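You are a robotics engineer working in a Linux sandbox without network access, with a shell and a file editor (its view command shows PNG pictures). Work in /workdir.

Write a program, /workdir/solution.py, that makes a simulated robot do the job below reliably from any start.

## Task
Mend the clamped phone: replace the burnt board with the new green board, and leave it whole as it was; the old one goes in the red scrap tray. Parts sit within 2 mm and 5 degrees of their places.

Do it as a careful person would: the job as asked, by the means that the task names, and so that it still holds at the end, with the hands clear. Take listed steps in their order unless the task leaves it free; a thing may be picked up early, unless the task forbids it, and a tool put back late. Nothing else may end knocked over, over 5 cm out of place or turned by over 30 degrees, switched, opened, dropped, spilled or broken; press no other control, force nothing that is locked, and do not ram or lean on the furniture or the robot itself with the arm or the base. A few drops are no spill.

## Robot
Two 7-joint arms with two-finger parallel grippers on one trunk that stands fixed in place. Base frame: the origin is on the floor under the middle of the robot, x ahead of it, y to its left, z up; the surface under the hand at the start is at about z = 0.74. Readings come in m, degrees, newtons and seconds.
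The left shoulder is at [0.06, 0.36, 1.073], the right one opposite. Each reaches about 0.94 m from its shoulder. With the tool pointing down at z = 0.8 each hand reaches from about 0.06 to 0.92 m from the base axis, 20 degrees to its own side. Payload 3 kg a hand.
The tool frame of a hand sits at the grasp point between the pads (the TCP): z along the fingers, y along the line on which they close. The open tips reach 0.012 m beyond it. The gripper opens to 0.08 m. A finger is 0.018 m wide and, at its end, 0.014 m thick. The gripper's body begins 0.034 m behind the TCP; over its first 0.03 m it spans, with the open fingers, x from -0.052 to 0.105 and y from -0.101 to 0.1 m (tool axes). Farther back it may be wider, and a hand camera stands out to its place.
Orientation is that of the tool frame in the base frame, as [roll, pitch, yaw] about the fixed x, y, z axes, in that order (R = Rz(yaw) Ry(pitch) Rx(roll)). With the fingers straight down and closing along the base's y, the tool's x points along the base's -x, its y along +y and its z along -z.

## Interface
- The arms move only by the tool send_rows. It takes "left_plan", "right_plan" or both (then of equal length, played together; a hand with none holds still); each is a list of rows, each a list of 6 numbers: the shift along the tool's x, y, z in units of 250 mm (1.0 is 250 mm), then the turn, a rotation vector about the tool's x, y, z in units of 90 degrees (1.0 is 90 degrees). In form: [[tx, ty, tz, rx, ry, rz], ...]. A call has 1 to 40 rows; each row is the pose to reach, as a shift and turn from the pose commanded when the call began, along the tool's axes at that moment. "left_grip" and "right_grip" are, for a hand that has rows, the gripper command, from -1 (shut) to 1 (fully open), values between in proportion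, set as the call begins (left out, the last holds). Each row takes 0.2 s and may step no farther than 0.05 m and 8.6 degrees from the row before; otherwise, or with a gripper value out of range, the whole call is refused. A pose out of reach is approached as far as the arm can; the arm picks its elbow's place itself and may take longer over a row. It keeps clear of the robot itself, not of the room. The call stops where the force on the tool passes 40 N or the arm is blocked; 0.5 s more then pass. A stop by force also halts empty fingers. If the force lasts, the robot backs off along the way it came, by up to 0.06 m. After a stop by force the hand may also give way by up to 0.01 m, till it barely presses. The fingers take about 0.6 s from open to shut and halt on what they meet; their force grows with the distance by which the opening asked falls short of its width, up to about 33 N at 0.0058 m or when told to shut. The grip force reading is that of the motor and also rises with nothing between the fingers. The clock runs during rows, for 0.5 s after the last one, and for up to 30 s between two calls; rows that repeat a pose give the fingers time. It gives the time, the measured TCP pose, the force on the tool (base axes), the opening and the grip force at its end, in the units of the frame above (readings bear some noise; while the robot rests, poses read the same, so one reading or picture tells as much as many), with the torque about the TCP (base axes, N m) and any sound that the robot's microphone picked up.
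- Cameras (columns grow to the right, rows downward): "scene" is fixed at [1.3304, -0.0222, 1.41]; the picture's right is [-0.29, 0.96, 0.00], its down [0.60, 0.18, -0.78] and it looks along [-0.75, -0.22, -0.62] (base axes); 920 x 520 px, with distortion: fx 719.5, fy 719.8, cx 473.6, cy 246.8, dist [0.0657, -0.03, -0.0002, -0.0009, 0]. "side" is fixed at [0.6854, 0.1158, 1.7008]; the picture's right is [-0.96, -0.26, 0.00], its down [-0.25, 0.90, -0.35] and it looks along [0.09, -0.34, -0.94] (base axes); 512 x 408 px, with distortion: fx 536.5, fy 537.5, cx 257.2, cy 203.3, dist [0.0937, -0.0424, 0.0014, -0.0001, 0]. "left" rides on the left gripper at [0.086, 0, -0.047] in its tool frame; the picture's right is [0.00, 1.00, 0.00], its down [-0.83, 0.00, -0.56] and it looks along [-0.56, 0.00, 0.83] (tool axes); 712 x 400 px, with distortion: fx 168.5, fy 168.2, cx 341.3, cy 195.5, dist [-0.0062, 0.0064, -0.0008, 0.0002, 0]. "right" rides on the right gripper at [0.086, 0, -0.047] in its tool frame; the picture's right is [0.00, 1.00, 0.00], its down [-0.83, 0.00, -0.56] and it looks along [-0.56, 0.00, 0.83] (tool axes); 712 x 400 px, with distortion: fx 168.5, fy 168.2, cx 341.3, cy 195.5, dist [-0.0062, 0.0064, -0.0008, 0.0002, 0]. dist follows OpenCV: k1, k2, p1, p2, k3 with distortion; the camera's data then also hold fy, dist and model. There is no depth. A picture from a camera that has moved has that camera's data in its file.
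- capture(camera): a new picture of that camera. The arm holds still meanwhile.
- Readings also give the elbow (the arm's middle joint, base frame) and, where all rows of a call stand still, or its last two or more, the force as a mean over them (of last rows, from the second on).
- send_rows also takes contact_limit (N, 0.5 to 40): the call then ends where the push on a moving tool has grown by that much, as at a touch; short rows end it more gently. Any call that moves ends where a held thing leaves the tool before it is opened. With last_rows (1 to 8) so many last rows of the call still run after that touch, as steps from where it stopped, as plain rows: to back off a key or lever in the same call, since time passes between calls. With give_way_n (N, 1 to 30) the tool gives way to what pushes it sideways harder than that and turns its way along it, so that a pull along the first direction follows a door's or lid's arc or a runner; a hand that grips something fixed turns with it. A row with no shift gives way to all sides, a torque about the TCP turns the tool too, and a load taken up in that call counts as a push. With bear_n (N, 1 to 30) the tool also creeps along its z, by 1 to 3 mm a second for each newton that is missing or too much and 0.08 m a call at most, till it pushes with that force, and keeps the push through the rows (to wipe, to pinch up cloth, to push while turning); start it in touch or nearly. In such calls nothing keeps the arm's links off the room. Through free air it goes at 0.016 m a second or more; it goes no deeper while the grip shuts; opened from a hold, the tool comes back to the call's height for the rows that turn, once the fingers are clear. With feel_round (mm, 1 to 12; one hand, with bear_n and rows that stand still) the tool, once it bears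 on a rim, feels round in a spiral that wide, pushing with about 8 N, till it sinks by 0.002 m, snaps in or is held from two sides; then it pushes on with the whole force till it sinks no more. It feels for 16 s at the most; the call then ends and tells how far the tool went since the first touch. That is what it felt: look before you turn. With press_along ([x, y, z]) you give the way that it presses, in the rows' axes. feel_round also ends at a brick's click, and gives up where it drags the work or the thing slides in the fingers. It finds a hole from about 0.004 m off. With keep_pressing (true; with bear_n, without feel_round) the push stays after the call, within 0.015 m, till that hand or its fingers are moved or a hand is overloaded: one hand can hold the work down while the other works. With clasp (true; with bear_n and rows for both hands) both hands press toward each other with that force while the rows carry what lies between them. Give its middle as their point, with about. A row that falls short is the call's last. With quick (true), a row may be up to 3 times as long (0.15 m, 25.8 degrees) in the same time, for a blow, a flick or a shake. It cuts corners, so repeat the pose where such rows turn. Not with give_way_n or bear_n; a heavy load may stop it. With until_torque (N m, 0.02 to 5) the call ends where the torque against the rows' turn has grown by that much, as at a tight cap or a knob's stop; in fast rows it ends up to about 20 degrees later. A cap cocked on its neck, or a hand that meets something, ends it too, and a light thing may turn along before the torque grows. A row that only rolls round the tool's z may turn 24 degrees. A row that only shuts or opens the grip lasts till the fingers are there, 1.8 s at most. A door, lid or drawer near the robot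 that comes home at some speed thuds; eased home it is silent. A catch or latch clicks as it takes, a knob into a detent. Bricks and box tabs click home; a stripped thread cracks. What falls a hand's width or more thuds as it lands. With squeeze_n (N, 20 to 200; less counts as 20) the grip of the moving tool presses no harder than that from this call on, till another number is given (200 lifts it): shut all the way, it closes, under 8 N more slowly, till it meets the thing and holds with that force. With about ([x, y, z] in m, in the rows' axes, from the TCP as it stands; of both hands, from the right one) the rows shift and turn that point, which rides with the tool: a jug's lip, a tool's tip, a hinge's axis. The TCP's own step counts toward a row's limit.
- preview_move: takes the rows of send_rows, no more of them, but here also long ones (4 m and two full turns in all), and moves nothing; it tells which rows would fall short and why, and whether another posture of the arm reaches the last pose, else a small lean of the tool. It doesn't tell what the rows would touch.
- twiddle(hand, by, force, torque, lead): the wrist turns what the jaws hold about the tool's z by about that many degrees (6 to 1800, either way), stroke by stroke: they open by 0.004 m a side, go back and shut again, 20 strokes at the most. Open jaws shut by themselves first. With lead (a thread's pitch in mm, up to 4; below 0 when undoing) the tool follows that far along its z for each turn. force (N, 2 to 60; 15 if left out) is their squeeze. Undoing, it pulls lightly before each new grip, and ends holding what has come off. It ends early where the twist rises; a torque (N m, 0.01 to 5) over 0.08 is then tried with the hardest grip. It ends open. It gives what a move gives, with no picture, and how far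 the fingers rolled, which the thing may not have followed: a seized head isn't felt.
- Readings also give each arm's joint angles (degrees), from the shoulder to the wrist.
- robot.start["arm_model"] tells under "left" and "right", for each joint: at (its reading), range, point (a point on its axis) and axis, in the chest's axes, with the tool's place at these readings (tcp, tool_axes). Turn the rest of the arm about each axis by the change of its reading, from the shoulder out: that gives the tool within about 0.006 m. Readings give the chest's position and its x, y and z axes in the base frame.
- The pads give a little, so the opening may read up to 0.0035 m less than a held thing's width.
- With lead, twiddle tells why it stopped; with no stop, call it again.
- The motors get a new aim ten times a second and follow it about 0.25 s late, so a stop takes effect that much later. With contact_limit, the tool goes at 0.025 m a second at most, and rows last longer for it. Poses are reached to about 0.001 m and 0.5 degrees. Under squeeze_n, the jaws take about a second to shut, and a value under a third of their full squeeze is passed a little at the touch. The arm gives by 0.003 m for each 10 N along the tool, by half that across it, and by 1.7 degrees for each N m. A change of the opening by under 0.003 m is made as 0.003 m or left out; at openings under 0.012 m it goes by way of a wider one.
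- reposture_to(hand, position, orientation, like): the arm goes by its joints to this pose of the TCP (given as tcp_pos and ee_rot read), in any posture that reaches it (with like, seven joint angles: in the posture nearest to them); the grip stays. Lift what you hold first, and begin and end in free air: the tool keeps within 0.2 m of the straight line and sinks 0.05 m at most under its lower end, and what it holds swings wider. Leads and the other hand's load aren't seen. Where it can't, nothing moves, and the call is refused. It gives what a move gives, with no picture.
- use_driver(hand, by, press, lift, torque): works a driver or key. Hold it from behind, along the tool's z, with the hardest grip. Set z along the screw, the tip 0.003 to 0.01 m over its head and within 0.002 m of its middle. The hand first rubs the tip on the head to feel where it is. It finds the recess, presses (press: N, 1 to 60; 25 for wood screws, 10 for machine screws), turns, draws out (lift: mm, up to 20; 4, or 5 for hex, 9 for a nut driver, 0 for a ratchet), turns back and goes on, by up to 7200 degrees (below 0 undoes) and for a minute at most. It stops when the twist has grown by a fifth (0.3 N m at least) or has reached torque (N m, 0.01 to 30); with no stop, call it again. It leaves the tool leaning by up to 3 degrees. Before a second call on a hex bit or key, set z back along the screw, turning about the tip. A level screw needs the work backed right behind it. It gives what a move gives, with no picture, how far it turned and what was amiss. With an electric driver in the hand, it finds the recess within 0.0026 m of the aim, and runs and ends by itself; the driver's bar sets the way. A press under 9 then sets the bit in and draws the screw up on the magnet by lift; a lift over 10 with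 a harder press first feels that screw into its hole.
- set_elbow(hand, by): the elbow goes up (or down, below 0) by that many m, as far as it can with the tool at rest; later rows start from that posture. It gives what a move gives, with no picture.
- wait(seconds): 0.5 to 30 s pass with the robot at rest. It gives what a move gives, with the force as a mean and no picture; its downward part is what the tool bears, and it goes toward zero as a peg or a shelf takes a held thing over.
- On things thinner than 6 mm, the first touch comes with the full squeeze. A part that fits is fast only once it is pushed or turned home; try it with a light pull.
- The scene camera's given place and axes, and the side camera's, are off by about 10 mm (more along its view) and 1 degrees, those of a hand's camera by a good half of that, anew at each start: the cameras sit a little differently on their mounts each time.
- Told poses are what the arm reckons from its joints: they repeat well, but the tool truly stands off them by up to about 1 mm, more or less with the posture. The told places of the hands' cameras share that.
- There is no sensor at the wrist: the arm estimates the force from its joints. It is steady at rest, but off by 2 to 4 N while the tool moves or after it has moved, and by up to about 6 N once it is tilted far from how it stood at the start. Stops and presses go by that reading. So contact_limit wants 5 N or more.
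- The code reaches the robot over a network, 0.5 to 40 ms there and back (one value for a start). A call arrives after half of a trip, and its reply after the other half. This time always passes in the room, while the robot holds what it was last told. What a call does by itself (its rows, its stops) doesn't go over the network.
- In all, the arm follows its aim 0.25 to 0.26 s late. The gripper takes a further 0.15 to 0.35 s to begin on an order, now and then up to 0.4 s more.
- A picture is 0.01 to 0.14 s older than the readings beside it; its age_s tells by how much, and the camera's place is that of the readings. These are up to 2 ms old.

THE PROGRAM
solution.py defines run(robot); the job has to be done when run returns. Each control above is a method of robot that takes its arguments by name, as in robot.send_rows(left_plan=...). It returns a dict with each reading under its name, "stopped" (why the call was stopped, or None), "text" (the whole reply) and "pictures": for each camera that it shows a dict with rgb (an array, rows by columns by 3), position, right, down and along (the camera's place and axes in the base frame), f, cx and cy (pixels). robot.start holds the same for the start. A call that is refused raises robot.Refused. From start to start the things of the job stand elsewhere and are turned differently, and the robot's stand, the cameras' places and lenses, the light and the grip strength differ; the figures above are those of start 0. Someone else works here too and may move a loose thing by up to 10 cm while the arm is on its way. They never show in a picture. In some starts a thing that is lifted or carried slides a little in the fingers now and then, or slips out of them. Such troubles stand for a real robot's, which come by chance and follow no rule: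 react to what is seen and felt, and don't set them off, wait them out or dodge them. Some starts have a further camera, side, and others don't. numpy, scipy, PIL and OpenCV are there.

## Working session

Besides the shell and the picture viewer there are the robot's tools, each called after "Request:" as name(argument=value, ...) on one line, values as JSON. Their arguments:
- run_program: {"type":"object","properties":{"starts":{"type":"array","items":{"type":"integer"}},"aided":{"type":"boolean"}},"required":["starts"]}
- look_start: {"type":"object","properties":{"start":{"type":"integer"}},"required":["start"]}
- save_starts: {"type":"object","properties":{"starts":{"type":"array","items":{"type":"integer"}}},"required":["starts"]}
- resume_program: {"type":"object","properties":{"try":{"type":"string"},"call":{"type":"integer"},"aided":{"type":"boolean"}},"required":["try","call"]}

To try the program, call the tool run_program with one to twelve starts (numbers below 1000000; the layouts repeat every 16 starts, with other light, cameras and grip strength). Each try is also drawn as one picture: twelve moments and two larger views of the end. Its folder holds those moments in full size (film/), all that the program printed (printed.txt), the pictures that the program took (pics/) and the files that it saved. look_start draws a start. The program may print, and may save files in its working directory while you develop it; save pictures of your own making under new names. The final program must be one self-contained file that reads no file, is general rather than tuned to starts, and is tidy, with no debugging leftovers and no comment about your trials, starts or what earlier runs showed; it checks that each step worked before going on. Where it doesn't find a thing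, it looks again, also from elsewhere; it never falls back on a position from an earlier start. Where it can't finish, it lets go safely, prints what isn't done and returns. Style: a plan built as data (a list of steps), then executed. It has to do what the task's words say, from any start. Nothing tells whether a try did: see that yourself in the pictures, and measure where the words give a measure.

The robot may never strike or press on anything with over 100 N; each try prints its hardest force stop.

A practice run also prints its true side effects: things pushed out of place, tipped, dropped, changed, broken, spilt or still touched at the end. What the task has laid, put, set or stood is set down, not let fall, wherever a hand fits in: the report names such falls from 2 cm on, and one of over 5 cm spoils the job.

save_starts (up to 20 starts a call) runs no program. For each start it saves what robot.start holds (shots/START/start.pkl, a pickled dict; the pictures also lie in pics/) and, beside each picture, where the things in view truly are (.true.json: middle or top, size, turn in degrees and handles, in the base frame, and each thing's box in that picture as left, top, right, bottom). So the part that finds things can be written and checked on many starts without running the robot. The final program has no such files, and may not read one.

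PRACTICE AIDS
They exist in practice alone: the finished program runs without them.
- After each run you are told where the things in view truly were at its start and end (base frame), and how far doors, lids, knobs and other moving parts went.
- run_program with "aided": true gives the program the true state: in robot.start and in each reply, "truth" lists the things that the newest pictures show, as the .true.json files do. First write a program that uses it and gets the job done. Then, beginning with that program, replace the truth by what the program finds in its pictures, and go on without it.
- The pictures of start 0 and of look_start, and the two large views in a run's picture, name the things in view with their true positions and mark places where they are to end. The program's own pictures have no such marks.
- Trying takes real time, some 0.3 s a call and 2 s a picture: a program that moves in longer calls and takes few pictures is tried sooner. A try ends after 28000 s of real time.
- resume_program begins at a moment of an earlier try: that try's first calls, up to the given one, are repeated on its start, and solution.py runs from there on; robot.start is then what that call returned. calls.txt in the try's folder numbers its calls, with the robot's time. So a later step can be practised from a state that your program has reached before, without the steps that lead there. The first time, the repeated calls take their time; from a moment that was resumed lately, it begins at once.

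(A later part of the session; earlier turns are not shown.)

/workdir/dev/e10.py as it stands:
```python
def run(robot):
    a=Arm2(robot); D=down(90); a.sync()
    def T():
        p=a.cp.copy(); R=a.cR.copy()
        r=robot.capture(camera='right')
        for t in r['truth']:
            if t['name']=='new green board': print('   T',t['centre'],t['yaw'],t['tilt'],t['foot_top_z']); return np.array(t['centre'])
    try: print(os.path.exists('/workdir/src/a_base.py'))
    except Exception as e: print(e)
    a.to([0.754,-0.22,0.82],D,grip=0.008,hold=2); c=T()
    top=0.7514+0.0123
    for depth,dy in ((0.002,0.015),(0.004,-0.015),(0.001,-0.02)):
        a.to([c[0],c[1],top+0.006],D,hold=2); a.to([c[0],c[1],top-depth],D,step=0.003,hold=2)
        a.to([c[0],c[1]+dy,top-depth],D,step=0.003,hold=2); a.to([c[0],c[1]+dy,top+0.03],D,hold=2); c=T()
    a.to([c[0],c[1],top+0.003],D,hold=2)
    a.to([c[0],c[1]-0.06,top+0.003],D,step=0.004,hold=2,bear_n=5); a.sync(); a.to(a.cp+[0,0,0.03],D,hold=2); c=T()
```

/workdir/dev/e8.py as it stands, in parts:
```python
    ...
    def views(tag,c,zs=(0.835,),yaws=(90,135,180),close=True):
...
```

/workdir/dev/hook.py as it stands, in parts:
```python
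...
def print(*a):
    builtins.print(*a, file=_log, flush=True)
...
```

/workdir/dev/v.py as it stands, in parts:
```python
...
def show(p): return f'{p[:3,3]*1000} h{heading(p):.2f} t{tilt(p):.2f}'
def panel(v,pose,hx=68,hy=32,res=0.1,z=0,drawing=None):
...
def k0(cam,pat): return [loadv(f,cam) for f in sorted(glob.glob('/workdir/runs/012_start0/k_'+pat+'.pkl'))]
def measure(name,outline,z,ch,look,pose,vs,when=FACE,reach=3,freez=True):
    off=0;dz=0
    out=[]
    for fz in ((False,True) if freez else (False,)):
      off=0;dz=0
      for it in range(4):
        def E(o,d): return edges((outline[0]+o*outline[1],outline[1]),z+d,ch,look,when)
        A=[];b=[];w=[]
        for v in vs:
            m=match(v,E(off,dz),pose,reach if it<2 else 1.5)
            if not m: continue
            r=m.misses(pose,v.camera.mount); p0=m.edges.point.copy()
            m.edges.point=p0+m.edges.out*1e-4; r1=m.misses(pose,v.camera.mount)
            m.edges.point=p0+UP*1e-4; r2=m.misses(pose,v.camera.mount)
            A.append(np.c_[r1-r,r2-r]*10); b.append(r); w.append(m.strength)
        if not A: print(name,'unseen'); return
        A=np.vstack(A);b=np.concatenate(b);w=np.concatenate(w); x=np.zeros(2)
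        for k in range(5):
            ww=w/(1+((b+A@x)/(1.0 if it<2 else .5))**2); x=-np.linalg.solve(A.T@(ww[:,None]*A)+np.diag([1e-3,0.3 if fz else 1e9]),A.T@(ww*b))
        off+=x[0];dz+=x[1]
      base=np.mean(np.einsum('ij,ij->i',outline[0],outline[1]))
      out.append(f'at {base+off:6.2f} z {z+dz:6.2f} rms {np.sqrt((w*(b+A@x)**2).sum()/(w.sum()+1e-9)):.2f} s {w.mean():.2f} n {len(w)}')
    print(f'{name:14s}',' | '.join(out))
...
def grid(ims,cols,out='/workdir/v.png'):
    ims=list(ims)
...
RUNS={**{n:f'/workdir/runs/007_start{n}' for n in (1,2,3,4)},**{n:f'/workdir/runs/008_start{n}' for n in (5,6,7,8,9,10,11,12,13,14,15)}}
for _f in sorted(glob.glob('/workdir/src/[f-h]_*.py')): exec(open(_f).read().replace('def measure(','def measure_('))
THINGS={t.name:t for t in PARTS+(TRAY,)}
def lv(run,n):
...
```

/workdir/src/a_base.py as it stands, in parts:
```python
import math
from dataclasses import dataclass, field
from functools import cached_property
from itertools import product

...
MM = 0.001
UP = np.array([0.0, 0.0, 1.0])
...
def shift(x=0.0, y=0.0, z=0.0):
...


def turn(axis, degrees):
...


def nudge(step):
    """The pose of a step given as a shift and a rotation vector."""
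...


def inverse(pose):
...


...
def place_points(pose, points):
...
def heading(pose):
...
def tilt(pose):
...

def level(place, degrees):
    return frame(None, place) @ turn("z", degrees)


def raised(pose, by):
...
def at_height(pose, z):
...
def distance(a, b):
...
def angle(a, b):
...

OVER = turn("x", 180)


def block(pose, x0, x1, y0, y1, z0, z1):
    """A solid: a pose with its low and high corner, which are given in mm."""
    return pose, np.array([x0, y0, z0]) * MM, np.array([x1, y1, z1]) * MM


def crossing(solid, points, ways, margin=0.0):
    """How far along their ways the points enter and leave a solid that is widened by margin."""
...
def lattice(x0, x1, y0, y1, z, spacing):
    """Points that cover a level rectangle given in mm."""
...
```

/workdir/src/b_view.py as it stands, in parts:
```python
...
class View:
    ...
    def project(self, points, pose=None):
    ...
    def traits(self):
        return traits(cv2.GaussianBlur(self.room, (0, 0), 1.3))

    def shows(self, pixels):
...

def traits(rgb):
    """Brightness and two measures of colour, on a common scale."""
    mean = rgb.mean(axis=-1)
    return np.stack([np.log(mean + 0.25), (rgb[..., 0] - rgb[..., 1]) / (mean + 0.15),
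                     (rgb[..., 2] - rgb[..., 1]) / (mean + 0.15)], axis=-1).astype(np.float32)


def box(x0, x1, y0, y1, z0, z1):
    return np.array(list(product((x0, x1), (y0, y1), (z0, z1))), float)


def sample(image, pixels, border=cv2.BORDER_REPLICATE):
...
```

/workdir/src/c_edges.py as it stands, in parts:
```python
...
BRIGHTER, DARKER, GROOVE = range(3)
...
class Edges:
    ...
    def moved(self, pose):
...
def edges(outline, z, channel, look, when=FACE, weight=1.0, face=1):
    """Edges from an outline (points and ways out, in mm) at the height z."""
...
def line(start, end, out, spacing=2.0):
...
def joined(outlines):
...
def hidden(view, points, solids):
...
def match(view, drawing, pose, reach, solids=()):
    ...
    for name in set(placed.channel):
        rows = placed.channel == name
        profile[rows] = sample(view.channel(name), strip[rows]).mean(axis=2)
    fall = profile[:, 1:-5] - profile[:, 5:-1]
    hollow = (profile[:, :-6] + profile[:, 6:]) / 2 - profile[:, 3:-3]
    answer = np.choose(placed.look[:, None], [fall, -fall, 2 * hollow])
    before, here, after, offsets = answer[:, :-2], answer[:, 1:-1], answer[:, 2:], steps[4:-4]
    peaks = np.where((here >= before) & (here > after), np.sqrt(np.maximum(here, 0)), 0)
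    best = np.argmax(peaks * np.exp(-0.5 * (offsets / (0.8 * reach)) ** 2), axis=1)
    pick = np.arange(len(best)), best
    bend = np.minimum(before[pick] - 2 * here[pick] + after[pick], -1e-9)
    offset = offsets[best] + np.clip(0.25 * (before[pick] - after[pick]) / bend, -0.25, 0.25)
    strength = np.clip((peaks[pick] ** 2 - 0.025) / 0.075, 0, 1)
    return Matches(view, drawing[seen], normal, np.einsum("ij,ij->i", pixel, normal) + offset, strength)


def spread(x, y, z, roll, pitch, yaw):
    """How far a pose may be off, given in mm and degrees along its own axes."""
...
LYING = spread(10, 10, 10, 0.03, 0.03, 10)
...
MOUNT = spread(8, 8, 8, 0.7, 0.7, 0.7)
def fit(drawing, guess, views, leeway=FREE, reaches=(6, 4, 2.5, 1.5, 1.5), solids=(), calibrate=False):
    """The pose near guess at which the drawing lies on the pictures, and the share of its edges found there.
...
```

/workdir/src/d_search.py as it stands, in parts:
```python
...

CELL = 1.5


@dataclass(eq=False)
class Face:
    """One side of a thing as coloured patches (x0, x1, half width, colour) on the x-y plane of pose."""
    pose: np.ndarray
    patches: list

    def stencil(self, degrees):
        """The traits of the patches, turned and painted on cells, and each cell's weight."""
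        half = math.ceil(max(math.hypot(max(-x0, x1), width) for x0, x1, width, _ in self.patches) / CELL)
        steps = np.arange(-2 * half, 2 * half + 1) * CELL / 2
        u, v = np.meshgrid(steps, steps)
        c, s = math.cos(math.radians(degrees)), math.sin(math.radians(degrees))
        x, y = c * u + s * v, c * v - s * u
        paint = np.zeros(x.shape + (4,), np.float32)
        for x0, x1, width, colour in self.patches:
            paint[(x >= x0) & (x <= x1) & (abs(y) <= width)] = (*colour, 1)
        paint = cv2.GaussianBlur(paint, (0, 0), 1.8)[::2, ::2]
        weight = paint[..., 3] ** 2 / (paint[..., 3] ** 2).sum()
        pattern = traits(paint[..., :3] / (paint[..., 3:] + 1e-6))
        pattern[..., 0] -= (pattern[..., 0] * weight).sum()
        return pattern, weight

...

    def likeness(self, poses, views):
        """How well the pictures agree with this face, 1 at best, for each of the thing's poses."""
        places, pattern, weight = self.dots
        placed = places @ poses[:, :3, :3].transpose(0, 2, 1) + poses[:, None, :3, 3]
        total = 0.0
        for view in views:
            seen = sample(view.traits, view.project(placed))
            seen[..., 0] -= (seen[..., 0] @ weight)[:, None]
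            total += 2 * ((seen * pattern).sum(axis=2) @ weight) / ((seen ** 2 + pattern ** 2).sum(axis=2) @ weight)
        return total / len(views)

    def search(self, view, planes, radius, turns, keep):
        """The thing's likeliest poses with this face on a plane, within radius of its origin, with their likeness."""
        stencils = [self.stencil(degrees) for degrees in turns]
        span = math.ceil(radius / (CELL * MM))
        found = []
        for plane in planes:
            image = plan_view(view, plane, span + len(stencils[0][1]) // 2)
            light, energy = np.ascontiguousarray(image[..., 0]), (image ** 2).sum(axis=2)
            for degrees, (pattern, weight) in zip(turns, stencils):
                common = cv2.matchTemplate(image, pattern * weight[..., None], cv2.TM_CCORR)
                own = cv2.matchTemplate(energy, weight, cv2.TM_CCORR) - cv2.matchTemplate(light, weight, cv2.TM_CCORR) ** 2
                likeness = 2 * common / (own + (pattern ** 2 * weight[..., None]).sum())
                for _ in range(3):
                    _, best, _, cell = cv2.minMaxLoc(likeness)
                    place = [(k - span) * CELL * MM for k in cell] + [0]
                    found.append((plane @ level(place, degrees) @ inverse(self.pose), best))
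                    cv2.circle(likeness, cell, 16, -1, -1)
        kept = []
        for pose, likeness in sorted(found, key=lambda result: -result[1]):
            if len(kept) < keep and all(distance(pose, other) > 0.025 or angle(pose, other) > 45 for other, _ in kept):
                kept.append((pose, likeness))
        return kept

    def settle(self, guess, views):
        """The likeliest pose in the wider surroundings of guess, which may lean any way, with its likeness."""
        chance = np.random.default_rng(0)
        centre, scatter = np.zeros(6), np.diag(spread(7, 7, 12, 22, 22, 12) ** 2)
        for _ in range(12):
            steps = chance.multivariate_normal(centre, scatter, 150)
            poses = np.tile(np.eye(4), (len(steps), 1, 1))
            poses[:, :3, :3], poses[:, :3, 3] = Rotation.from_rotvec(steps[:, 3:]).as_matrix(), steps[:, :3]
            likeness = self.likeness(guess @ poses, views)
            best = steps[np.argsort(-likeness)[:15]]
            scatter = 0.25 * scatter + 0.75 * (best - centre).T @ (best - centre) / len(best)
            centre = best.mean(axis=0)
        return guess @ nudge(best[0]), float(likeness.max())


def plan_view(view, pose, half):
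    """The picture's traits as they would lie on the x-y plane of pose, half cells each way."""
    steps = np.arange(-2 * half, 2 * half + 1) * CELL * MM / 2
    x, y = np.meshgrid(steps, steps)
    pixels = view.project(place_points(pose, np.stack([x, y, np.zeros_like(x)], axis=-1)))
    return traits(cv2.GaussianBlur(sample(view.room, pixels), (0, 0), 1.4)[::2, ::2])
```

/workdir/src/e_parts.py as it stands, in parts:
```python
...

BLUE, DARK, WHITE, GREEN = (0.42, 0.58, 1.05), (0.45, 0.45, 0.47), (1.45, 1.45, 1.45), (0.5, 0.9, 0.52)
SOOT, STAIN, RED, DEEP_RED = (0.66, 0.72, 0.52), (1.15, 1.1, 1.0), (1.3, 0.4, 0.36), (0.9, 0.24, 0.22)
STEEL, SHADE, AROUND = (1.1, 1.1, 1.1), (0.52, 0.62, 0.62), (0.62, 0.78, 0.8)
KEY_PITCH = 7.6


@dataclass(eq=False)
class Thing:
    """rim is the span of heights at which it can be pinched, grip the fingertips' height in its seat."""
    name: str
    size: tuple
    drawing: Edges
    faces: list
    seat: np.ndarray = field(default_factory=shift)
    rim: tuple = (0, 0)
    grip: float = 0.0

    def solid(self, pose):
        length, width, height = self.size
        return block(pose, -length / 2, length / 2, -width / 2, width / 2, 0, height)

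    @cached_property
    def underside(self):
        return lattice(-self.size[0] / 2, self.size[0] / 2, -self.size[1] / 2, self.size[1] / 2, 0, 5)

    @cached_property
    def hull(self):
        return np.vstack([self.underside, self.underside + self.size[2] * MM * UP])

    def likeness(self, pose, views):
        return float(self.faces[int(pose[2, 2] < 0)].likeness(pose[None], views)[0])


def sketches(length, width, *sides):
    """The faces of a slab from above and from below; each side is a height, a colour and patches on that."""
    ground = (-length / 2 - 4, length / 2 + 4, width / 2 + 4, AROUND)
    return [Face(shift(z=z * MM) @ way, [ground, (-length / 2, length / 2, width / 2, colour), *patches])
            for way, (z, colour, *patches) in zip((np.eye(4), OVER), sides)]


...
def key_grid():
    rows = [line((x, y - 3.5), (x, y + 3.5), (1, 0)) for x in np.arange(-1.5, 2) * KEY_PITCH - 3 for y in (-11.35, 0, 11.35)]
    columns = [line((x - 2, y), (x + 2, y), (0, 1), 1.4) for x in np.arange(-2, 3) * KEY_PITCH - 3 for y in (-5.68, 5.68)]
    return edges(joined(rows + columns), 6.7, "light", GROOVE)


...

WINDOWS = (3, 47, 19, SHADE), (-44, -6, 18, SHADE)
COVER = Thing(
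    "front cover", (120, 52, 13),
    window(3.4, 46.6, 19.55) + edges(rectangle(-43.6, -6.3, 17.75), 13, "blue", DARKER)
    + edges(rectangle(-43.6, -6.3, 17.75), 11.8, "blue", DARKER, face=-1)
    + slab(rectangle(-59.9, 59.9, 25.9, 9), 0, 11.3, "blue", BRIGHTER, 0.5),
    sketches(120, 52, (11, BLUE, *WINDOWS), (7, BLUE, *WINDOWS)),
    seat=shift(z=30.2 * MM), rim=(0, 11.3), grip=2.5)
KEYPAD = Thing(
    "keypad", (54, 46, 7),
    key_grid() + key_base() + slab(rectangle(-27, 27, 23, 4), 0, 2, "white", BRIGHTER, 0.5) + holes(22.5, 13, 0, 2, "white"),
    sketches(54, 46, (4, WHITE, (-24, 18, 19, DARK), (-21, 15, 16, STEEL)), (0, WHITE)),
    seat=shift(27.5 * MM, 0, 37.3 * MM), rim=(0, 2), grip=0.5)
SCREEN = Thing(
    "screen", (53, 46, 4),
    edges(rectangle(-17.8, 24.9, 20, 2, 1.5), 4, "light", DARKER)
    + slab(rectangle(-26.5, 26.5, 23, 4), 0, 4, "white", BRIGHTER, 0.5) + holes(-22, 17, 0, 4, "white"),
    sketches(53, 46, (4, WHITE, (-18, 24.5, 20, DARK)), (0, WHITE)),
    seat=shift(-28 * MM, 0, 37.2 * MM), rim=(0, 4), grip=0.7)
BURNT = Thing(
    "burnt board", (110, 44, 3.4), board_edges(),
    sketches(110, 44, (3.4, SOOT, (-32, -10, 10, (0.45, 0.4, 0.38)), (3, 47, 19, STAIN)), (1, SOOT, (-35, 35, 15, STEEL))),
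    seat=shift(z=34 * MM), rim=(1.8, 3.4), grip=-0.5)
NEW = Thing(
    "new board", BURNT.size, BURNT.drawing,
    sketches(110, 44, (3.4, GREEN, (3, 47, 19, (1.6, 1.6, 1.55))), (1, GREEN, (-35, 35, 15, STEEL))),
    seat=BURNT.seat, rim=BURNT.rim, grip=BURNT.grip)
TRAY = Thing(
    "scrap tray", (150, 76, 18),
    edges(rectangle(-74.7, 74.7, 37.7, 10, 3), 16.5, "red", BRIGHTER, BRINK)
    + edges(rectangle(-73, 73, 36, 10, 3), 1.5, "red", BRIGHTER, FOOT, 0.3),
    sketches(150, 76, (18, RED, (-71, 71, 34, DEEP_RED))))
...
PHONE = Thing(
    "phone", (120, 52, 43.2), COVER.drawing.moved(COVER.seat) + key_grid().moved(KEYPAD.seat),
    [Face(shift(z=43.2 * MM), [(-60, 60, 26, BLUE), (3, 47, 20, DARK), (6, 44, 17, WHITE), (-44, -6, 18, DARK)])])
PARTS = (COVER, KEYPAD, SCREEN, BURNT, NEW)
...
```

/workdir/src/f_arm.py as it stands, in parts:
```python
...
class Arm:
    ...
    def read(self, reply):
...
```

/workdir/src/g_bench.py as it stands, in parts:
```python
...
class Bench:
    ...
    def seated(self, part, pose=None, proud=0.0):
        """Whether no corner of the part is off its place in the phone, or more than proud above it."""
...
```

```bash
cd /workdir && python - <<'E'
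import re
p='src/a_base.py'; s=open(p).read()
s=s.replace("import math\n","import math\nimport re\n")
s=s.replace("import cached_property\nfrom itertools import product","import cached_property\nfrom itertools import islice, product")
open(p,'w').write(s)

p='src/e_parts.py'; s=open(p).read()
s=s.replace('''BLUE, DARK, WHITE, GREEN = (0.42, 0.58, 1.05), (0.45, 0.45, 0.47), (1.45, 1.45, 1.45), (0.5, 0.9, 0.52)
SOOT, STAIN, RED, DEEP_RED = (0.66, 0.72, 0.52), (1.15, 1.1, 1.0), (1.3, 0.4, 0.36), (0.9, 0.24, 0.22)
STEEL, SHADE, AROUND = (1.1, 1.1, 1.1), (0.52, 0.62, 0.62), (0.62, 0.78, 0.8)
KEY_PITCH = 7.6
''','''BLUE, DARK, WHITE, GREEN = (0.42, 0.58, 1.05), (0.45, 0.45, 0.47), (1.45, 1.45, 1.45), (0.5, 0.9, 0.52)
SOOT, STAIN, RED, DEEP_RED = (0.66, 0.72, 0.52), (1.15, 1.1, 1.0), (1.3, 0.4, 0.36), (0.9, 0.24, 0.22)
STEEL, SHADE, BACKGROUND = (1.1, 1.1, 1.1), (0.52, 0.62, 0.62), (0.62, 0.78, 0.8)
PALE, KEYS = (1.2, 1.2, 1.2), (1.15, 1.16, 1.23)
KEY_PITCH = (7.6, 11.35)
KEY_ROWS = np.arange(-2, 3) * KEY_PITCH[0] - 3
''')
s=s.replace("width / 2 + 4, AROUND)","width / 2 + 4, BACKGROUND)")
s=s.replace('''    """rim is the span of heights at which it can be pinched, grip the fingertips' height in its seat."""''',
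'''    """A thing's shape and looks.

    grips are the fingertips' heights when it is pinched from above and from below, aside is where it is best
    laid down, and aliases are the shifts at which a pattern on it repeats.
    """''')
s=s.replace('''    rim: tuple = (0, 0)
    grip: float = 0.0
''','''    grips: tuple = (0, 0)
    aside: tuple = (210, 260)
    aliases: tuple = ()
''')
s=s.replace('''    def likeness(self, pose, views):
        return float(self.faces[int(pose[2, 2] < 0)].likeness(pose[None], views)[0])
''','''    def face(self, pose):
        return self.faces[int(face_down(pose))]

    def likeness(self, pose, views):
        return float(self.face(pose).likeness(pose[None], views)[0])
''')
s=s.replace('''    rows = [line((x, y - 3.5), (x, y + 3.5), (1, 0)) for x in np.arange(-1.5, 2) * KEY_PITCH - 3 for y in (-11.35, 0, 11.35)]
    columns = [line((x - 2, y), (x + 2, y), (0, 1), 1.4) for x in np.arange(-2, 3) * KEY_PITCH - 3 for y in (-5.68, 5.68)]
    return edges(joined(rows + columns), 6.7, "light", GROOVE)
''','''    along, across = KEY_PITCH
    rows = [line((x, y - 3.5), (x, y + 3.5), (1, 0)) for x in KEY_ROWS[1:] - along / 2 for y in (-across, 0, across)]
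    columns = [line((x - 2, y), (x + 2, y), (0, 1), 1.4) for x in KEY_ROWS for y in (-across / 2, across / 2)]
    return edges(joined(rows + columns), 6.7, "light", GROOVE)


def key_patches():
    outer, middle = ([(x - 3.3, x + 3.3, half, KEYS) for x in KEY_ROWS] for half in (16.4, 5.1))
    return [(-23.5, 17.5, 19, DARK), *outer, (-23.5, 17.5, 6.3, DARK), *middle]
''')
s=s.replace("rim=(0, 11.3), grip=2.5)","grips=(2.5, 9), aside=(265, 180))")
s=s.replace('''    sketches(54, 46, (4, WHITE, (-24, 18, 19, DARK), (-21, 15, 16, STEEL)), (0, WHITE)),
    seat=shift(27.5 * MM, 0, 37.3 * MM), rim=(0, 2), grip=0.5)''','''    sketches(54, 46, (5, STEEL, *key_patches()), (0, PALE)),
    seat=shift(27.5 * MM, 0, 37.3 * MM), grips=(0.5, 4), aside=(175, 125),
    aliases=((KEY_PITCH[0], 0), (-KEY_PITCH[0], 0), (0, KEY_PITCH[1]), (0, -KEY_PITCH[1])))''')
s=s.replace("(4, WHITE, (-18, 24.5, 20, DARK)), (0, WHITE))","(4, PALE, (-18, 24.5, 20, DARK)), (0, PALE))")
s=s.replace("rim=(0, 4), grip=0.7)","grips=(0.7, 3.4), aside=(100, 105))")
s=s.replace("(1, SOOT, (-35, 35, 15, STEEL))","BOARD_UNDERSIDE").replace("(1, GREEN, (-35, 35, 15, STEEL))","BOARD_UNDERSIDE")
s=s.replace("WINDOWS = (3, 47, 19, SHADE), (-44, -6, 18, SHADE)\n","WINDOWS = (3, 47, 19, SHADE), (-44, -6, 18, SHADE)\nBOARD_UNDERSIDE = 1, GREEN, (-35, 35, 15, STEEL)\n")
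s=s.replace("rim=(1.8, 3.4), grip=-0.5)","grips=(-0.5, 3.4))").replace("rim=BURNT.rim, grip=BURNT.grip)","grips=BURNT.grips)")
open(p,'w').write(s)

p='src/a_base.py'; s=open(p).read()
s=s.replace('''def level(place, degrees):''','''def face_down(pose):
    return bool(pose[2, 2] < 0)


def slope(pose):
    return min(tilt(pose), 180 - tilt(pose))


def level(place, degrees):''')
s=s.replace('''OVER = turn("x", 180)

''','''OVER = turn("x", 180)


def levelled(pose):
    """The nearest pose that lies level, with the same side up."""
    flat = level(pose[:3, 3], heading(pose))
    return flat @ OVER if face_down(pose) else flat

''')
open(p,'w').write(s)
E
cat > src/h_sight.py <<'E'


# ------------------------------------------------------------------ finding and measuring things

ALL_ROUND = range(0, 360, 10)
SURE = 0.5


def best(results):
    return max(results, key=lambda result: result[1], default=(None, 0.0))


def find_phone(view, near, radius, turns):
    """The phone's pose by one picture of a camera that may be a centimetre or two off its told place."""
    top = PHONE.faces[0]
    planes = [raised(near @ top.pose, z * MM) for z in (-16, -8, 0, 8, 16)]
    results = []
    for phone, _ in top.search(view, planes, radius, turns, keep=2):
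        cover, _ = fit(COVER.drawing, phone @ COVER.seat, [view], spread(5, 5, 8, 1, 1, 4), (6, 4, 2.5))
        results.append(fit(PHONE.drawing, cover @ inverse(COVER.seat), [view], spread(5, 5, 5, 2, 2, 3), (1.5,) * 3))
    return best(results)


def calibrate(views, sightings, height=None):
    """Sets the camera's seat so that its sightings of the phone agree, and gives the phone's pose.

    Pictures from above can't tell the camera's height from the phone's, so the latter may be given.
    """
    marks = lattice(-45, 45, -20, 20, PHONE.size[2], 90)
    first = levelled(sightings[0]) if height is None else at_height(levelled(sightings[0]), height)
    leeway = spread(30, 30, 30 if height is None else 0.01, 0.03, 0.03, 10)
    pixels = [view.project(place_points(pose, marks)) for view, pose in zip(views, sightings)]

    def misses(step):
        points = place_points(first @ nudge(step[:6]), marks)
        return np.concatenate([(view.project(points, view.told @ nudge(step[6:])) - seen).ravel()
                               for view, seen in zip(views, pixels)] + [0.2 * step / np.r_[leeway, MOUNT]])

    step = least_squares(misses, np.zeros(12), x_scale=MM, loss="soft_l1").x
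    views[0].camera.mount = nudge(step[6:])
    return fit(PHONE.drawing, first @ nudge(step[:6]), views, leeway, (1.5,) * 3, calibrate=True)


def measure(bench, thing, guess, views, reaches=(5, 3, 2, 1.5)):
    """Fits a thing near guess and gives its pose and score; one that lies almost level is taken as level."""
    solids = bench.solids([thing]) if thing is not TRAY else []
    solids = [solid for solid in solids if thing is not COVER or solid[0][2, 3] > guess[2, 3] + 0.012]
    leeway = spread(6, 6, 6, 8, 8, 8)
    pose, score = fit(thing.drawing, guess, views, leeway, reaches, solids)
    if score < 0.72 and not face_down(pose):
        others = [fit(thing.drawing, pose @ shift(x * MM, y * MM), views, leeway, (3, 2, 1.5), solids) for x, y in thing.aliases]
        pose, score = best([(pose, score)] + others)
    if slope(pose) < (5 if thing is TRAY else 2):
        pose, score = fit(thing.drawing, levelled(pose), views, LYING, (1.5, 1.5), solids)
    return pose, score


def merit(bench, thing, pose, score, views):
    """How far to believe a fit: the colours must agree, better than for a like part, and it must rest on something."""
    likeness = thing.likeness(pose, views)
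    for other in PARTS:
        if other is not thing and abs(other.size[0] - thing.size[0]) < 2:
            expected = other in bench.where and distance(bench.where[other], pose) < 0.012
            if other.likeness(pose, views) + (0.03 if expected else -0.03) > likeness:
                return 0.0
    points = place_points(pose, thing.hull)
    gaps = (points[:, 2] - bench.ground(points, [thing], -0.002)) / MM
    rests = np.mean(gaps > -4 - thing.size[2]) ** 2 * (1.0 if gaps.min() < 6 else 0.6)
    return score * max(likeness, 0.0) * rests


def resting_planes(bench, centre):
    """Where a fallen thing's upper face may lie, in groups with a radius: level, or leaning on the phone."""
    ground = at_height(level(centre, 0), bench.vice[2, 3])
    ramps = [bench.vice @ turn("z", side) @ shift(brink * MM, 0, 0.04) @ turn("y", degrees) @ shift(0.02)
             for side, brink in ((0, 66), (90, 26), (180, 66), (270, 26)) for degrees in (30, 58)]
    near = distance(ground, bench.vice) < 0.17
    return [([raised(ground, z * MM) for z in (-3, 10, 24, 38)], 0.15), (ramps if near else [], 0.07)]


def hunt(bench, thing, views, places):
    """The best match for a thing on the given planes, either side up, with its merit."""
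    results = []
    for face, view, (planes, radius) in product(thing.faces, views, places):
        facing = [plane for plane in planes if place_points(inverse(plane), view.pose[:3, 3])[2] > 0.4 * distance(plane, view.pose)]
        for guess, likeness in face.search(view, facing, radius, ALL_ROUND, keep=4):
            if likeness > 0.3:
                pose, score = measure(bench, thing, face.settle(guess, views), views)
                if thing is not TRAY or not face_down(pose):
                    results.append((pose, merit(bench, thing, pose, score, views)))
    return best(results)


def in_hand(part, hold, view):
    """The part's pose in the tool's frame, looked for at hold and where it may have slid to, with its score."""
    drawing, leeway, results = part.drawing.moved(hold), spread(6, 1.5, 6, 0.5, 8, 0.5), []
    slides = [(0, down, pitch) for down, pitch in product((0, 4, 8, 12), (0, -7, 7))]
    for along, down, pitch in slides + [(x, down, 0) for x, _ in part.aliases[:2] for down in (0, 4)]:
        guess = view.tool @ shift(along * MM, 0, down * MM) @ turn("y", pitch)
        results.append(fit(drawing, guess, [view], leeway, (4, 2.5, 1.5, 1.5)))
        if results[-1][1] > 0.72:
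            break
    tool, score = best(results)
    return inverse(view.tool) @ tool @ hold, score
E
python - <<'E'
p='/workdir/src/d_search.py'; s=open(p).read()
s=s.replace('which may lean any way, with its likeness."""','which may lean any way."""')
s=s.replace('''            best = steps[np.argsort(-likeness)[:15]]
            scatter = 0.25 * scatter + 0.75 * (best - centre).T @ (best - centre) / len(best)
            centre = best.mean(axis=0)
        return guess @ nudge(best[0]), float(likeness.max())''','''            elite = steps[np.argsort(-likeness)[:15]]
            scatter = 0.25 * scatter + 0.75 * (elite - centre).T @ (elite - centre) / len(elite)
            centre = elite.mean(axis=0)
        return guess @ nudge(elite[0])''')
s=s.replace("_, best, _, cell = cv2.minMaxLoc(likeness)","_, peak, _, cell = cv2.minMaxLoc(likeness)").replace("inverse(self.pose), best))","inverse(self.pose), peak))")
open(p,'w').write(s)
p='/workdir/src/c_edges.py'; s=open(p).read()
s=s.replace("    best = np.argmax(","    chosen = np.argmax(").replace("np.arange(len(best)), best","np.arange(len(chosen)), chosen").replace("offsets[best]","offsets[chosen]")
open(p,'w').write(s)
p='/workdir/dev/v.py'; s=open(p).read()
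s=s.replace("def measure(name","def gauge(name").replace("    measure(name","    gauge(name").replace(".replace('def measure(','def measure_(')","")
open(p,'w').write(s)
E
cat > t.py <<'E'
exec(open('/workdir/dev/v.py').read())
import time
from multiprocessing import Pool
NAMES={'front cover':'front cover','keypad':'keypad','screen':'small screen','burnt board':'burnt board','new board':'new green board'}
cases=[('018_start0',(11,12),'front cover'),('018_start0',(18,19),'keypad'),('018_start0',(25,26),'screen'),('018_start0',(32,33),'burnt board'),('018_start1',(11,12),'front cover'),('018_start1',(18,19),'keypad'),('018_start1',(25,26),'screen'),('015_start5',(31,33),'new board'),('015_start11',(26,27),'burnt board'),('016_start27',(15,16),'keypad')]
_best=best
def one(c):
    global best
    run,ns,name=c; part=THINGS[name]; cv2.setNumThreads(1)
    vs=[lv(run,n) for n in ns]; b=vs[0].bench; b.where.pop(part,None)
    t=[t for t in vs[1].truth+vs[0].truth if t['name']==NAMES[part.name]][0]; c=np.array(t['centre']); t0=time.time()
    keep=[]
    def best(r): keep[:]=r; return _best(r)
    hunt(b,part,vs,resting_planes(b,vs[0].tool[:3,3]))
    mid=lambda q:np.linalg.norm(place_points(q,np.array([0,0,part.size[2]/2*MM]))-c)*1000
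    out=[];seen=[]
    for q,m in sorted(keep,key=lambda r:-r[1]):
        if all(distance(q,o)>.004 or angle(q,o)>8 for o in seen) and len(seen)<3: seen.append(q); out.append(f'm{m:.2f} l{part.likeness(q,vs):.2f} e{mid(q):.0f} t{tilt(q):.0f} h{heading(q):.0f}')
    return f"{run} {name} h{t['yaw']-90} t{t['tilt']} {time.time()-t0:.0f}s: "+' | '.join(out)
with Pool(4) as p: print('\n'.join(p.map(one,cases,1)))
E
nproc; OMP_NUM_THREADS=1 python t.py 2>&1 | tail -12 | cut -c1-220
```

```text
2
018_start0 front cover h77.0 t11 36s: m0.69 l0.79 e2 t11 h77 | m0.51 l0.74 e12 t169 h77 | m0.37 l0.77 e4 t9 h-101
018_start0 keypad h77.0 t61 25s: m0.14 l0.51 e69 t100 h-103 | m0.14 l0.33 e16 t118 h171 | m0.13 l0.35 e15 t123 h-36
018_start0 screen h-81.0 t154 23s: m0.66 l0.77 e2 t154 h105 | m0.64 l0.77 e2 t154 h-75 | m0.37 l0.66 e2 t150 h20
018_start0 burnt board h-230.0 t0 30s: m0.17 l0.65 e5 t4 h132 | m0.08 l0.55 e27 t149 h84 | m0.08 l0.60 e8 t65 h128
018_start1 front cover h-92.0 t179 35s: m0.69 l0.77 e1 t180 h88 | m0.55 l0.75 e12 t0 h88 | m0.33 l0.74 e11 t8 h-92
018_start1 keypad h-268.0 t5 23s: m0.18 l0.35 e15 t169 h176 | m0.17 l0.37 e13 t168 h-7 | m0.16 l0.35 e13 t172 h-178
018_start1 screen h-269.0 t9 21s: m0.68 l0.73 e1 t10 h91 | m0.56 l0.67 e7 t10 h-89 | m0.28 l0.55 e6 t6 h2
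015_start5 new board h-90.0 t158 27s: m0.84 l0.90 e1 t157 h90 | m0.81 l0.90 e1 t157 h-90 | m0.26 l0.60 e196 t8 h90
015_start11 burnt board h-270.0 t19 21s: m0.16 l0.64 e69 t170 h-94 | m0.12 l0.64 e70 t168 h83 | m0.09 l0.35 e185 t73 h-55
016_start27 keypad h-269.0 t0 16s: m0.45 l0.54 e1 t3 h91 | m0.18 l0.53 e14 t176 h-179 | m0.16 l0.53 e14 t175 h1
```

```bash
cd /workdir && cat > t2.py <<'E'
exec(open('/workdir/dev/v.py').read())
NAMES={'front cover':'front cover','keypad':'keypad','screen':'small screen','burnt board':'burnt board','new board':'new green board'}
ims=[]
for run,ns,part in (('018_start0',(18,19,20,21),KEYPAD),('018_start1',(18,19,20,21),KEYPAD),('015_start11',(26,27),BURNT),('018_start0',(32,33,34,35),BURNT)):
    vs=[lv(run,n) for n in ns]; b=vs[0].bench; b.where.pop(part,None)
    t=[t for t in vs[1].truth+vs[0].truth if t['name']==NAMES[part.name]][0]; c=np.array(t['centre'])
    rs=[]
    for az,dh in product(range(0,360,30) if t['tilt']>3 else [0],(0,)):
        g=level(c,t['yaw']-90+dh)@turn('z',az)@turn('x',t['tilt'])@turn('z',-az)@shift(z=-part.size[2]/2*MM)
        rs.append(measure(b,part,g,vs))
    p,s=best(rs)
    print(run,show(p),round(s,2),'lik',[round(part.likeness(p,[v]),2) for v in vs],'new',[round(NEW.likeness(p,[v]),2) for v in vs] if part is BURNT else '','merit',merit(b,part,p,s,vs[:2]))
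    for v in vs[:2]: ims.append(cv2.resize(panel(v,p,60,30,0.3,z=5),(400,200)))
    pickle.dump(p,open(f'/tmp/true_{run}_{ns[0]}.pkl','wb'))
grid(ims,4)
E
OMP_NUM_THREADS=1 python t2.py 2>&1 | tail -12 | cut -c1-220
```

```text
018_start0 [ 808.95 -158.53  777.92] h77.42 t60.02 0.71 lik [0.29, 0.33, 0.32, 0.25] new  merit 0.22164678925058956
018_start1 [ 820.16 -164.66  787.77] h92.14 t5.30 0.82 lik [0.4, 0.34, 0.44, 0.43] new  merit 0.3047122285474294
015_start11 [ 645.49 -200.93  756.27] h89.97 t18.14 0.72 lik [0.36, 0.33] new [0.3, 0.4] merit 0.24674795844006245
018_start0 [ 723.71 -214.34  758.45] h130.46 t0.00 0.67 lik [0.65, 0.66, 0.63, 0.5] new [0.63, 0.69, 0.63, 0.56] merit 0.31986655793677715
```

View /workdir/v.png

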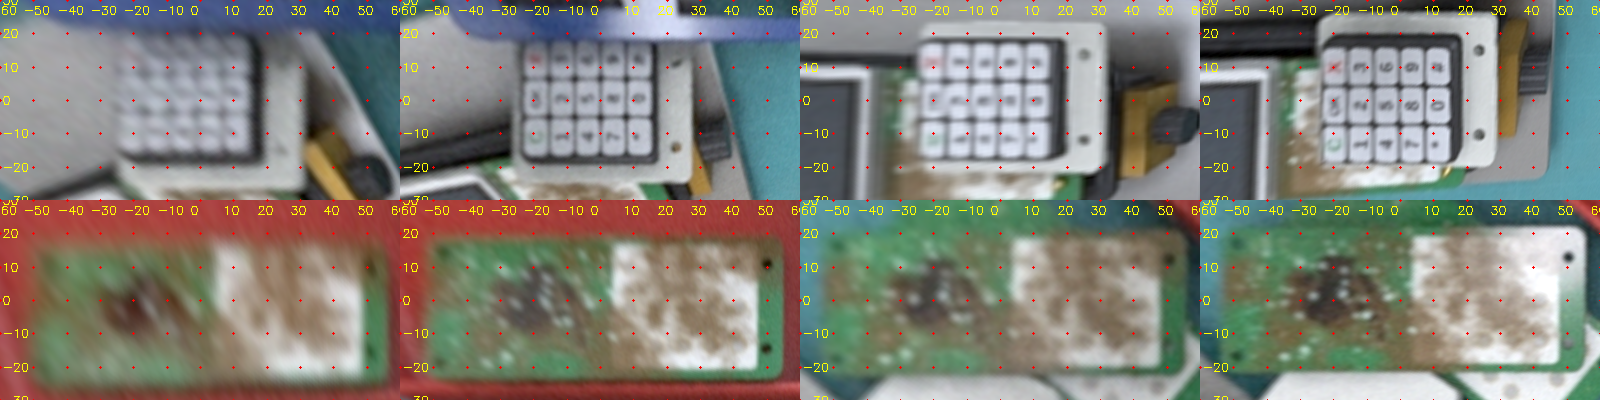

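```bash
cd /workdir && cat > t2.py <<'E'
exec(open('/workdir/dev/v.py').read())
acc={}
for run in ('015_start2','016_start16','015_start7','015_start10','016_start19','016_start21','016_start24'):
    for n in range(8,48):
        try: v=lv(run,n)
        except IndexError: continue
        if v.d['part']: continue
        for part,p in v.bench.where.items():
            if part is TRAY or not v.bench.seated(part) and part not in (NEW,KEYPAD,SCREEN,COVER): continue
            if not v.shows(v.project(place_points(p,part.underside))).all() or hidden(v,place_points(p,part.underside+part.size[2]*MM*UP),v.bench.solids([part])).mean()>.1: continue
            if distance(p,v.pose)>.17 or (part is not BURNT and v.bench.seated(part)): continue
            if part is not COVER and v.bench.seated(COVER) and v.bench.seated(part): continue
            X,Y=np.meshgrid(np.arange(-64,64.1,1),np.arange(-30,30.1,1))
            z={KEYPAD:6,COVER:12}.get(part,3.5)
            acc.setdefault(part.name,[]).append(sample(v.rgb,v.project(place_points(p,np.stack([X,Y,0*X+z],-1)*MM))))
ims=[]
def reg(m,x0,x1,h,h0=-1): 
    return m[(X>=x0)&(X<=x1)&(abs(Y)<=h)&(abs(Y)>h0)].mean(axis=0)
for k,a in acc.items():
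    m=np.mean(a,axis=0); ims.append(cv2.resize((np.clip(m/1.7,0,1)**.8*255).astype(np.uint8)[:,:,::-1],None,fx=3,fy=3))
    if 'board' in k: print(k,len(a),'base',reg(m,-52,0,20,12),reg(m,-52,-36,20),'spot',reg(m,-30,-12,9),'foil rim',reg(m,4,46,18,14),reg(m,4,9,18),'mid',reg(m,12,40,12))
    if k=='screen': print(k,len(a),reg(m,-25,-20,14),reg(m,-14,20,16))
    if k=='keypad': print(k,len(a),reg(m,21,25,9),reg(m,-20,14,4),reg(m,16,18,14))
    if k=='front cover': print(k,len(a),reg(m,-57,-47,20),reg(m,8,42,14),reg(m,-40,-10,14))
grid(ims,5)
E
OMP_NUM_THREADS=1 python t2.py 2>&1 | tail -12 | cut -c1-220
```

```text
front cover 21 [0.38 0.47 0.74] [0.55 0.56 0.57] [0.47 0.48 0.49]
keypad 21 [1.07 1.09 1.09] [0.98 1.   1.07] [0.41 0.42 0.44]
screen 21 [1.15 1.17 1.22] [0.31 0.35 0.4 ]
burnt board 13 base [0.5  0.64 0.48] [0.53 0.66 0.5 ] spot [0.47 0.46 0.42] foil rim [1.02 0.97 0.9 ] [0.92 0.86 0.78] mid [0.88 0.8  0.69]
new board 30 base [0.43 0.75 0.54] [0.45 0.78 0.56] spot [0.45 0.75 0.53] foil rim [1.23 1.31 1.3 ] [1.18 1.24 1.21] mid [1.36 1.38 1.39]
```

View /workdir/v.png

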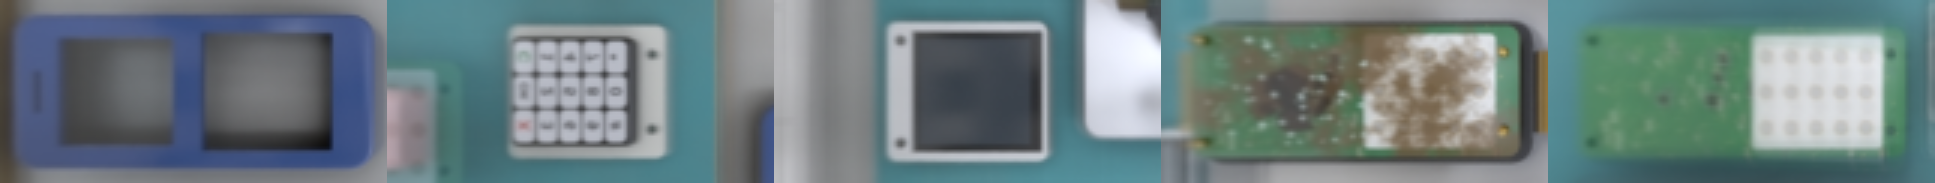

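```bash
cd /workdir && python - <<'E'
p='src/b_view.py'; s=open(p).read()
s=s.replace("return traits(cv2.GaussianBlur(self.room, (0, 0), 1.3))","return traits(cv2.GaussianBlur(self.room, (0, 0), 0.9), 3.0)")
a=s.index("def traits(rgb):"); b=s.index("def box(")
s=s[:a]+'''def traits(rgb, grain):
    """Brightness, two measures of colour, and the detail that is finer than grain pixels."""
    mean = rgb.mean(axis=-1)
    light = np.log(mean + 0.25)
    red, blue = (np.clip((rgb[..., k] - rgb[..., 1]) / (mean + 0.15), -0.6, 0.6) for k in (0, 2))
    return np.stack([light, red, blue, light - cv2.GaussianBlur(light, (0, 0), grain)], axis=-1).astype(np.float32)


'''+s[b:]
open(p,'w').write(s)

p='src/d_search.py'; s=open(p).read()
s=s.replace('''CELL = 1.5
''','''CELL = 1.5
COLOURS, DETAIL = np.float32([1, 1, 1, 0]), np.float32([0.3, 0.7, 0.7, 2.5])
''')
s=s.replace('''(x0, x1, half width, colour) on the x-y plane of pose."""
    pose: np.ndarray
    patches: list
''','''(x0, x1, half width, colour) on the x-y plane of pose.

    stress tells how much each of the traits counts.
    """
    pose: np.ndarray
    patches: list
    stress: np.ndarray = field(default_factory=COLOURS.copy)
''')
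s=s.replace("cv2.GaussianBlur(paint, (0, 0), 1.8)[::2, ::2]","cv2.GaussianBlur(paint, (0, 0), 1.4)[::2, ::2]")
s=s.replace("pattern = traits(paint[..., :3] / (paint[..., 3:] + 1e-6))","pattern = traits((paint[..., :3] + 1e-3) / (paint[..., 3:] + 1e-3), 1.7) * self.stress")
a=s.index("    def likeness(self, poses, views):"); b=s.index("    def search(")
s=s[:a]+'''    def compare(self, poses, views):
        """For each of the thing's poses, how far the pictures differ from this face, and their joint contrast."""
        places, pattern, weight = self.dots
        placed = places @ poses[:, :3, :3].transpose(0, 2, 1) + poses[:, None, :3, 3]
        seen = np.array([sample(view.traits, view.project(placed)) for view in views]) * self.stress
        seen[..., 0] -= (seen[..., 0] @ weight)[..., None]
        return [(squares.sum(axis=3) @ weight).mean(axis=0) for squares in ((seen - pattern) ** 2, seen ** 2 + pattern ** 2)]

    def likeness(self, poses, views):
        misfit, contrast = self.compare(poses, views)
        return 1 - misfit / contrast

'''+s[b:]
s=s.replace("image = plan_view(view, plane, span + len(stencils[0][1]) // 2)","image = plan_view(view, plane, span + len(stencils[0][1]) // 2) * self.stress")
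s=s.replace("(0, 0), 1.4)[::2, ::2])\n","(0, 0), 1.0)[::2, ::2], 1.7)\n")
open(p,'w').write(s)

p='src/e_parts.py'; s=open(p).read()
a=s.index("BLUE, DARK, WHITE"); b=s.index("KEY_PITCH = ")
s=s[:a]+'''BLUE, GREEN, SOOT = (0.4, 0.52, 0.88), (0.44, 0.77, 0.54), (0.51, 0.64, 0.48)
WHITE, PALE, KEYS, STEEL = (1.4, 1.4, 1.4), (1.15, 1.16, 1.18), (1.1, 1.12, 1.2), (1.05, 1.05, 1.05)
DARK, GLASS, SHADE = (0.4, 0.4, 0.42), (0.31, 0.35, 0.4), (0.48, 0.57, 0.58)
STAIN, SCORCH, CHAR = (1.1, 1.05, 1.0), (0.86, 0.78, 0.66), (0.46, 0.44, 0.41)
RED, DEEP_RED, BACKGROUND = (1.3, 0.4, 0.36), (0.9, 0.24, 0.22), (0.62, 0.78, 0.8)
'''+s[b:]
s=s.replace('''    def likeness(self, pose, views):
        return float(self.face(pose).likeness(pose[None], views)[0])
''','''    def misfit(self, pose, views):
        return float(self.face(pose).compare(pose[None], views)[0][0])

    def likeness(self, pose, views):
        return float(self.face(pose).likeness(pose[None], views)[0])
''')
s=s.replace('''    sketches(54, 46, (5, STEEL, *key_patches()), (0, PALE)),''','''    [Face(shift(z=6.5 * MM), [(-24, 20, 19, STEEL), *key_patches()], DETAIL), sketches(54, 46, (0, PALE), (0, PALE))[1]],''')
s=s.replace("(-18, 24.5, 20, DARK)), (0, PALE)","(-18, 24.5, 20, GLASS)), (0, PALE)")
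s=s.replace("(-32, -10, 10, (0.45, 0.4, 0.38)), (3, 47, 19, STAIN))","(-32, -10, 10, CHAR), (3, 47, 19, STAIN), (9, 40, 12, SCORCH))")
s=s.replace("(3, 47, 19, (1.6, 1.6, 1.55))","(3, 47, 19, WHITE)")
s=s.replace("(3, 47, 20, DARK), (6, 44, 17, WHITE), (-44, -6, 18, DARK)","(3, 47, 20, DARK), (6, 44, 17, PALE), (-44, -6, 18, GLASS)")
open(p,'w').write(s)

p='src/h_sight.py'; s=open(p).read()
s=s.replace('''    likeness = thing.likeness(pose, views)
    for other in PARTS:
        if other is not thing and abs(other.size[0] - thing.size[0]) < 2:
            expected = other in bench.where and distance(bench.where[other], pose) < 0.012
            if other.likeness(pose, views) + (0.03 if expected else -0.03) > likeness:
                return 0.0
''','''    for other in PARTS:
        if other is not thing and abs(other.size[0] - thing.size[0]) < 2 and (face_down(pose) or other.drawing is thing.drawing):
            expected = other in bench.where and distance(bench.where[other], pose) < 0.012
            if other.misfit(pose, views) < (1.05 if expected else 0.8) * thing.misfit(pose, views):
                return 0.0
''').replace("max(likeness, 0.0) * rests","max(thing.likeness(pose, views), 0.0) * rests")
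open(p,'w').write(s)
E
sed -i 's/Pool(4)/Pool(2)/' t.py; OMP_NUM_THREADS=1 python t.py 2>&1 | tail -12 | cut -c1-220
```

```text
018_start0 front cover h77.0 t11 20s: m0.66 l0.76 e2 t11 h77 | m0.49 l0.71 e12 t169 h77 | m0.35 l0.73 e4 t8 h-101
018_start0 keypad h77.0 t61 13s: m0.46 l0.61 e2 t62 h77 | m0.14 l0.52 e75 t101 h75 | m0.14 l0.47 e80 t99 h-80
018_start0 screen h-81.0 t154 12s: m0.64 l0.74 e2 t154 h105 | m0.62 l0.74 e2 t154 h-75 | m0.34 l0.60 e2 t150 h20
018_start0 burnt board h-230.0 t0 16s: m0.26 l0.67 e2 t3 h130 | m0.14 l0.59 e69 t132 h160 | m0.09 l0.40 e225 t153 h-135
018_start1 front cover h-92.0 t179 19s: m0.67 l0.76 e1 t180 h88 | m0.51 l0.72 e12 t0 h88 | m0.32 l0.72 e11 t7 h-92
018_start1 keypad h-268.0 t5 12s: m0.42 l0.60 e6 t4 h-89 | m0.16 l0.40 e16 t161 h-78 | m0.15 l0.32 e14 t169 h-5
018_start1 screen h-269.0 t9 11s: m0.69 l0.74 e1 t10 h91 | m0.59 l0.70 e7 t10 h-89 | m0.31 l0.60 e6 t6 h2
015_start5 new board h-90.0 t158 17s: m0.86 l0.93 e1 t157 h90 | m0.83 l0.93 e1 t157 h-90 | m0.31 l0.70 e196 t8 h90
015_start11 burnt board h-270.0 t19 16s: m0.20 l0.50 e318 t3 h85 | m0.14 l0.40 e230 t149 h82 | m0.12 l0.39 e231 t149 h-99
016_start27 keypad h-269.0 t0 11s: m0.41 l0.56 e2 t11 h90 | m0.27 l0.49 e23 t127 h119 | m0.19 l0.42 e18 t170 h-90
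```

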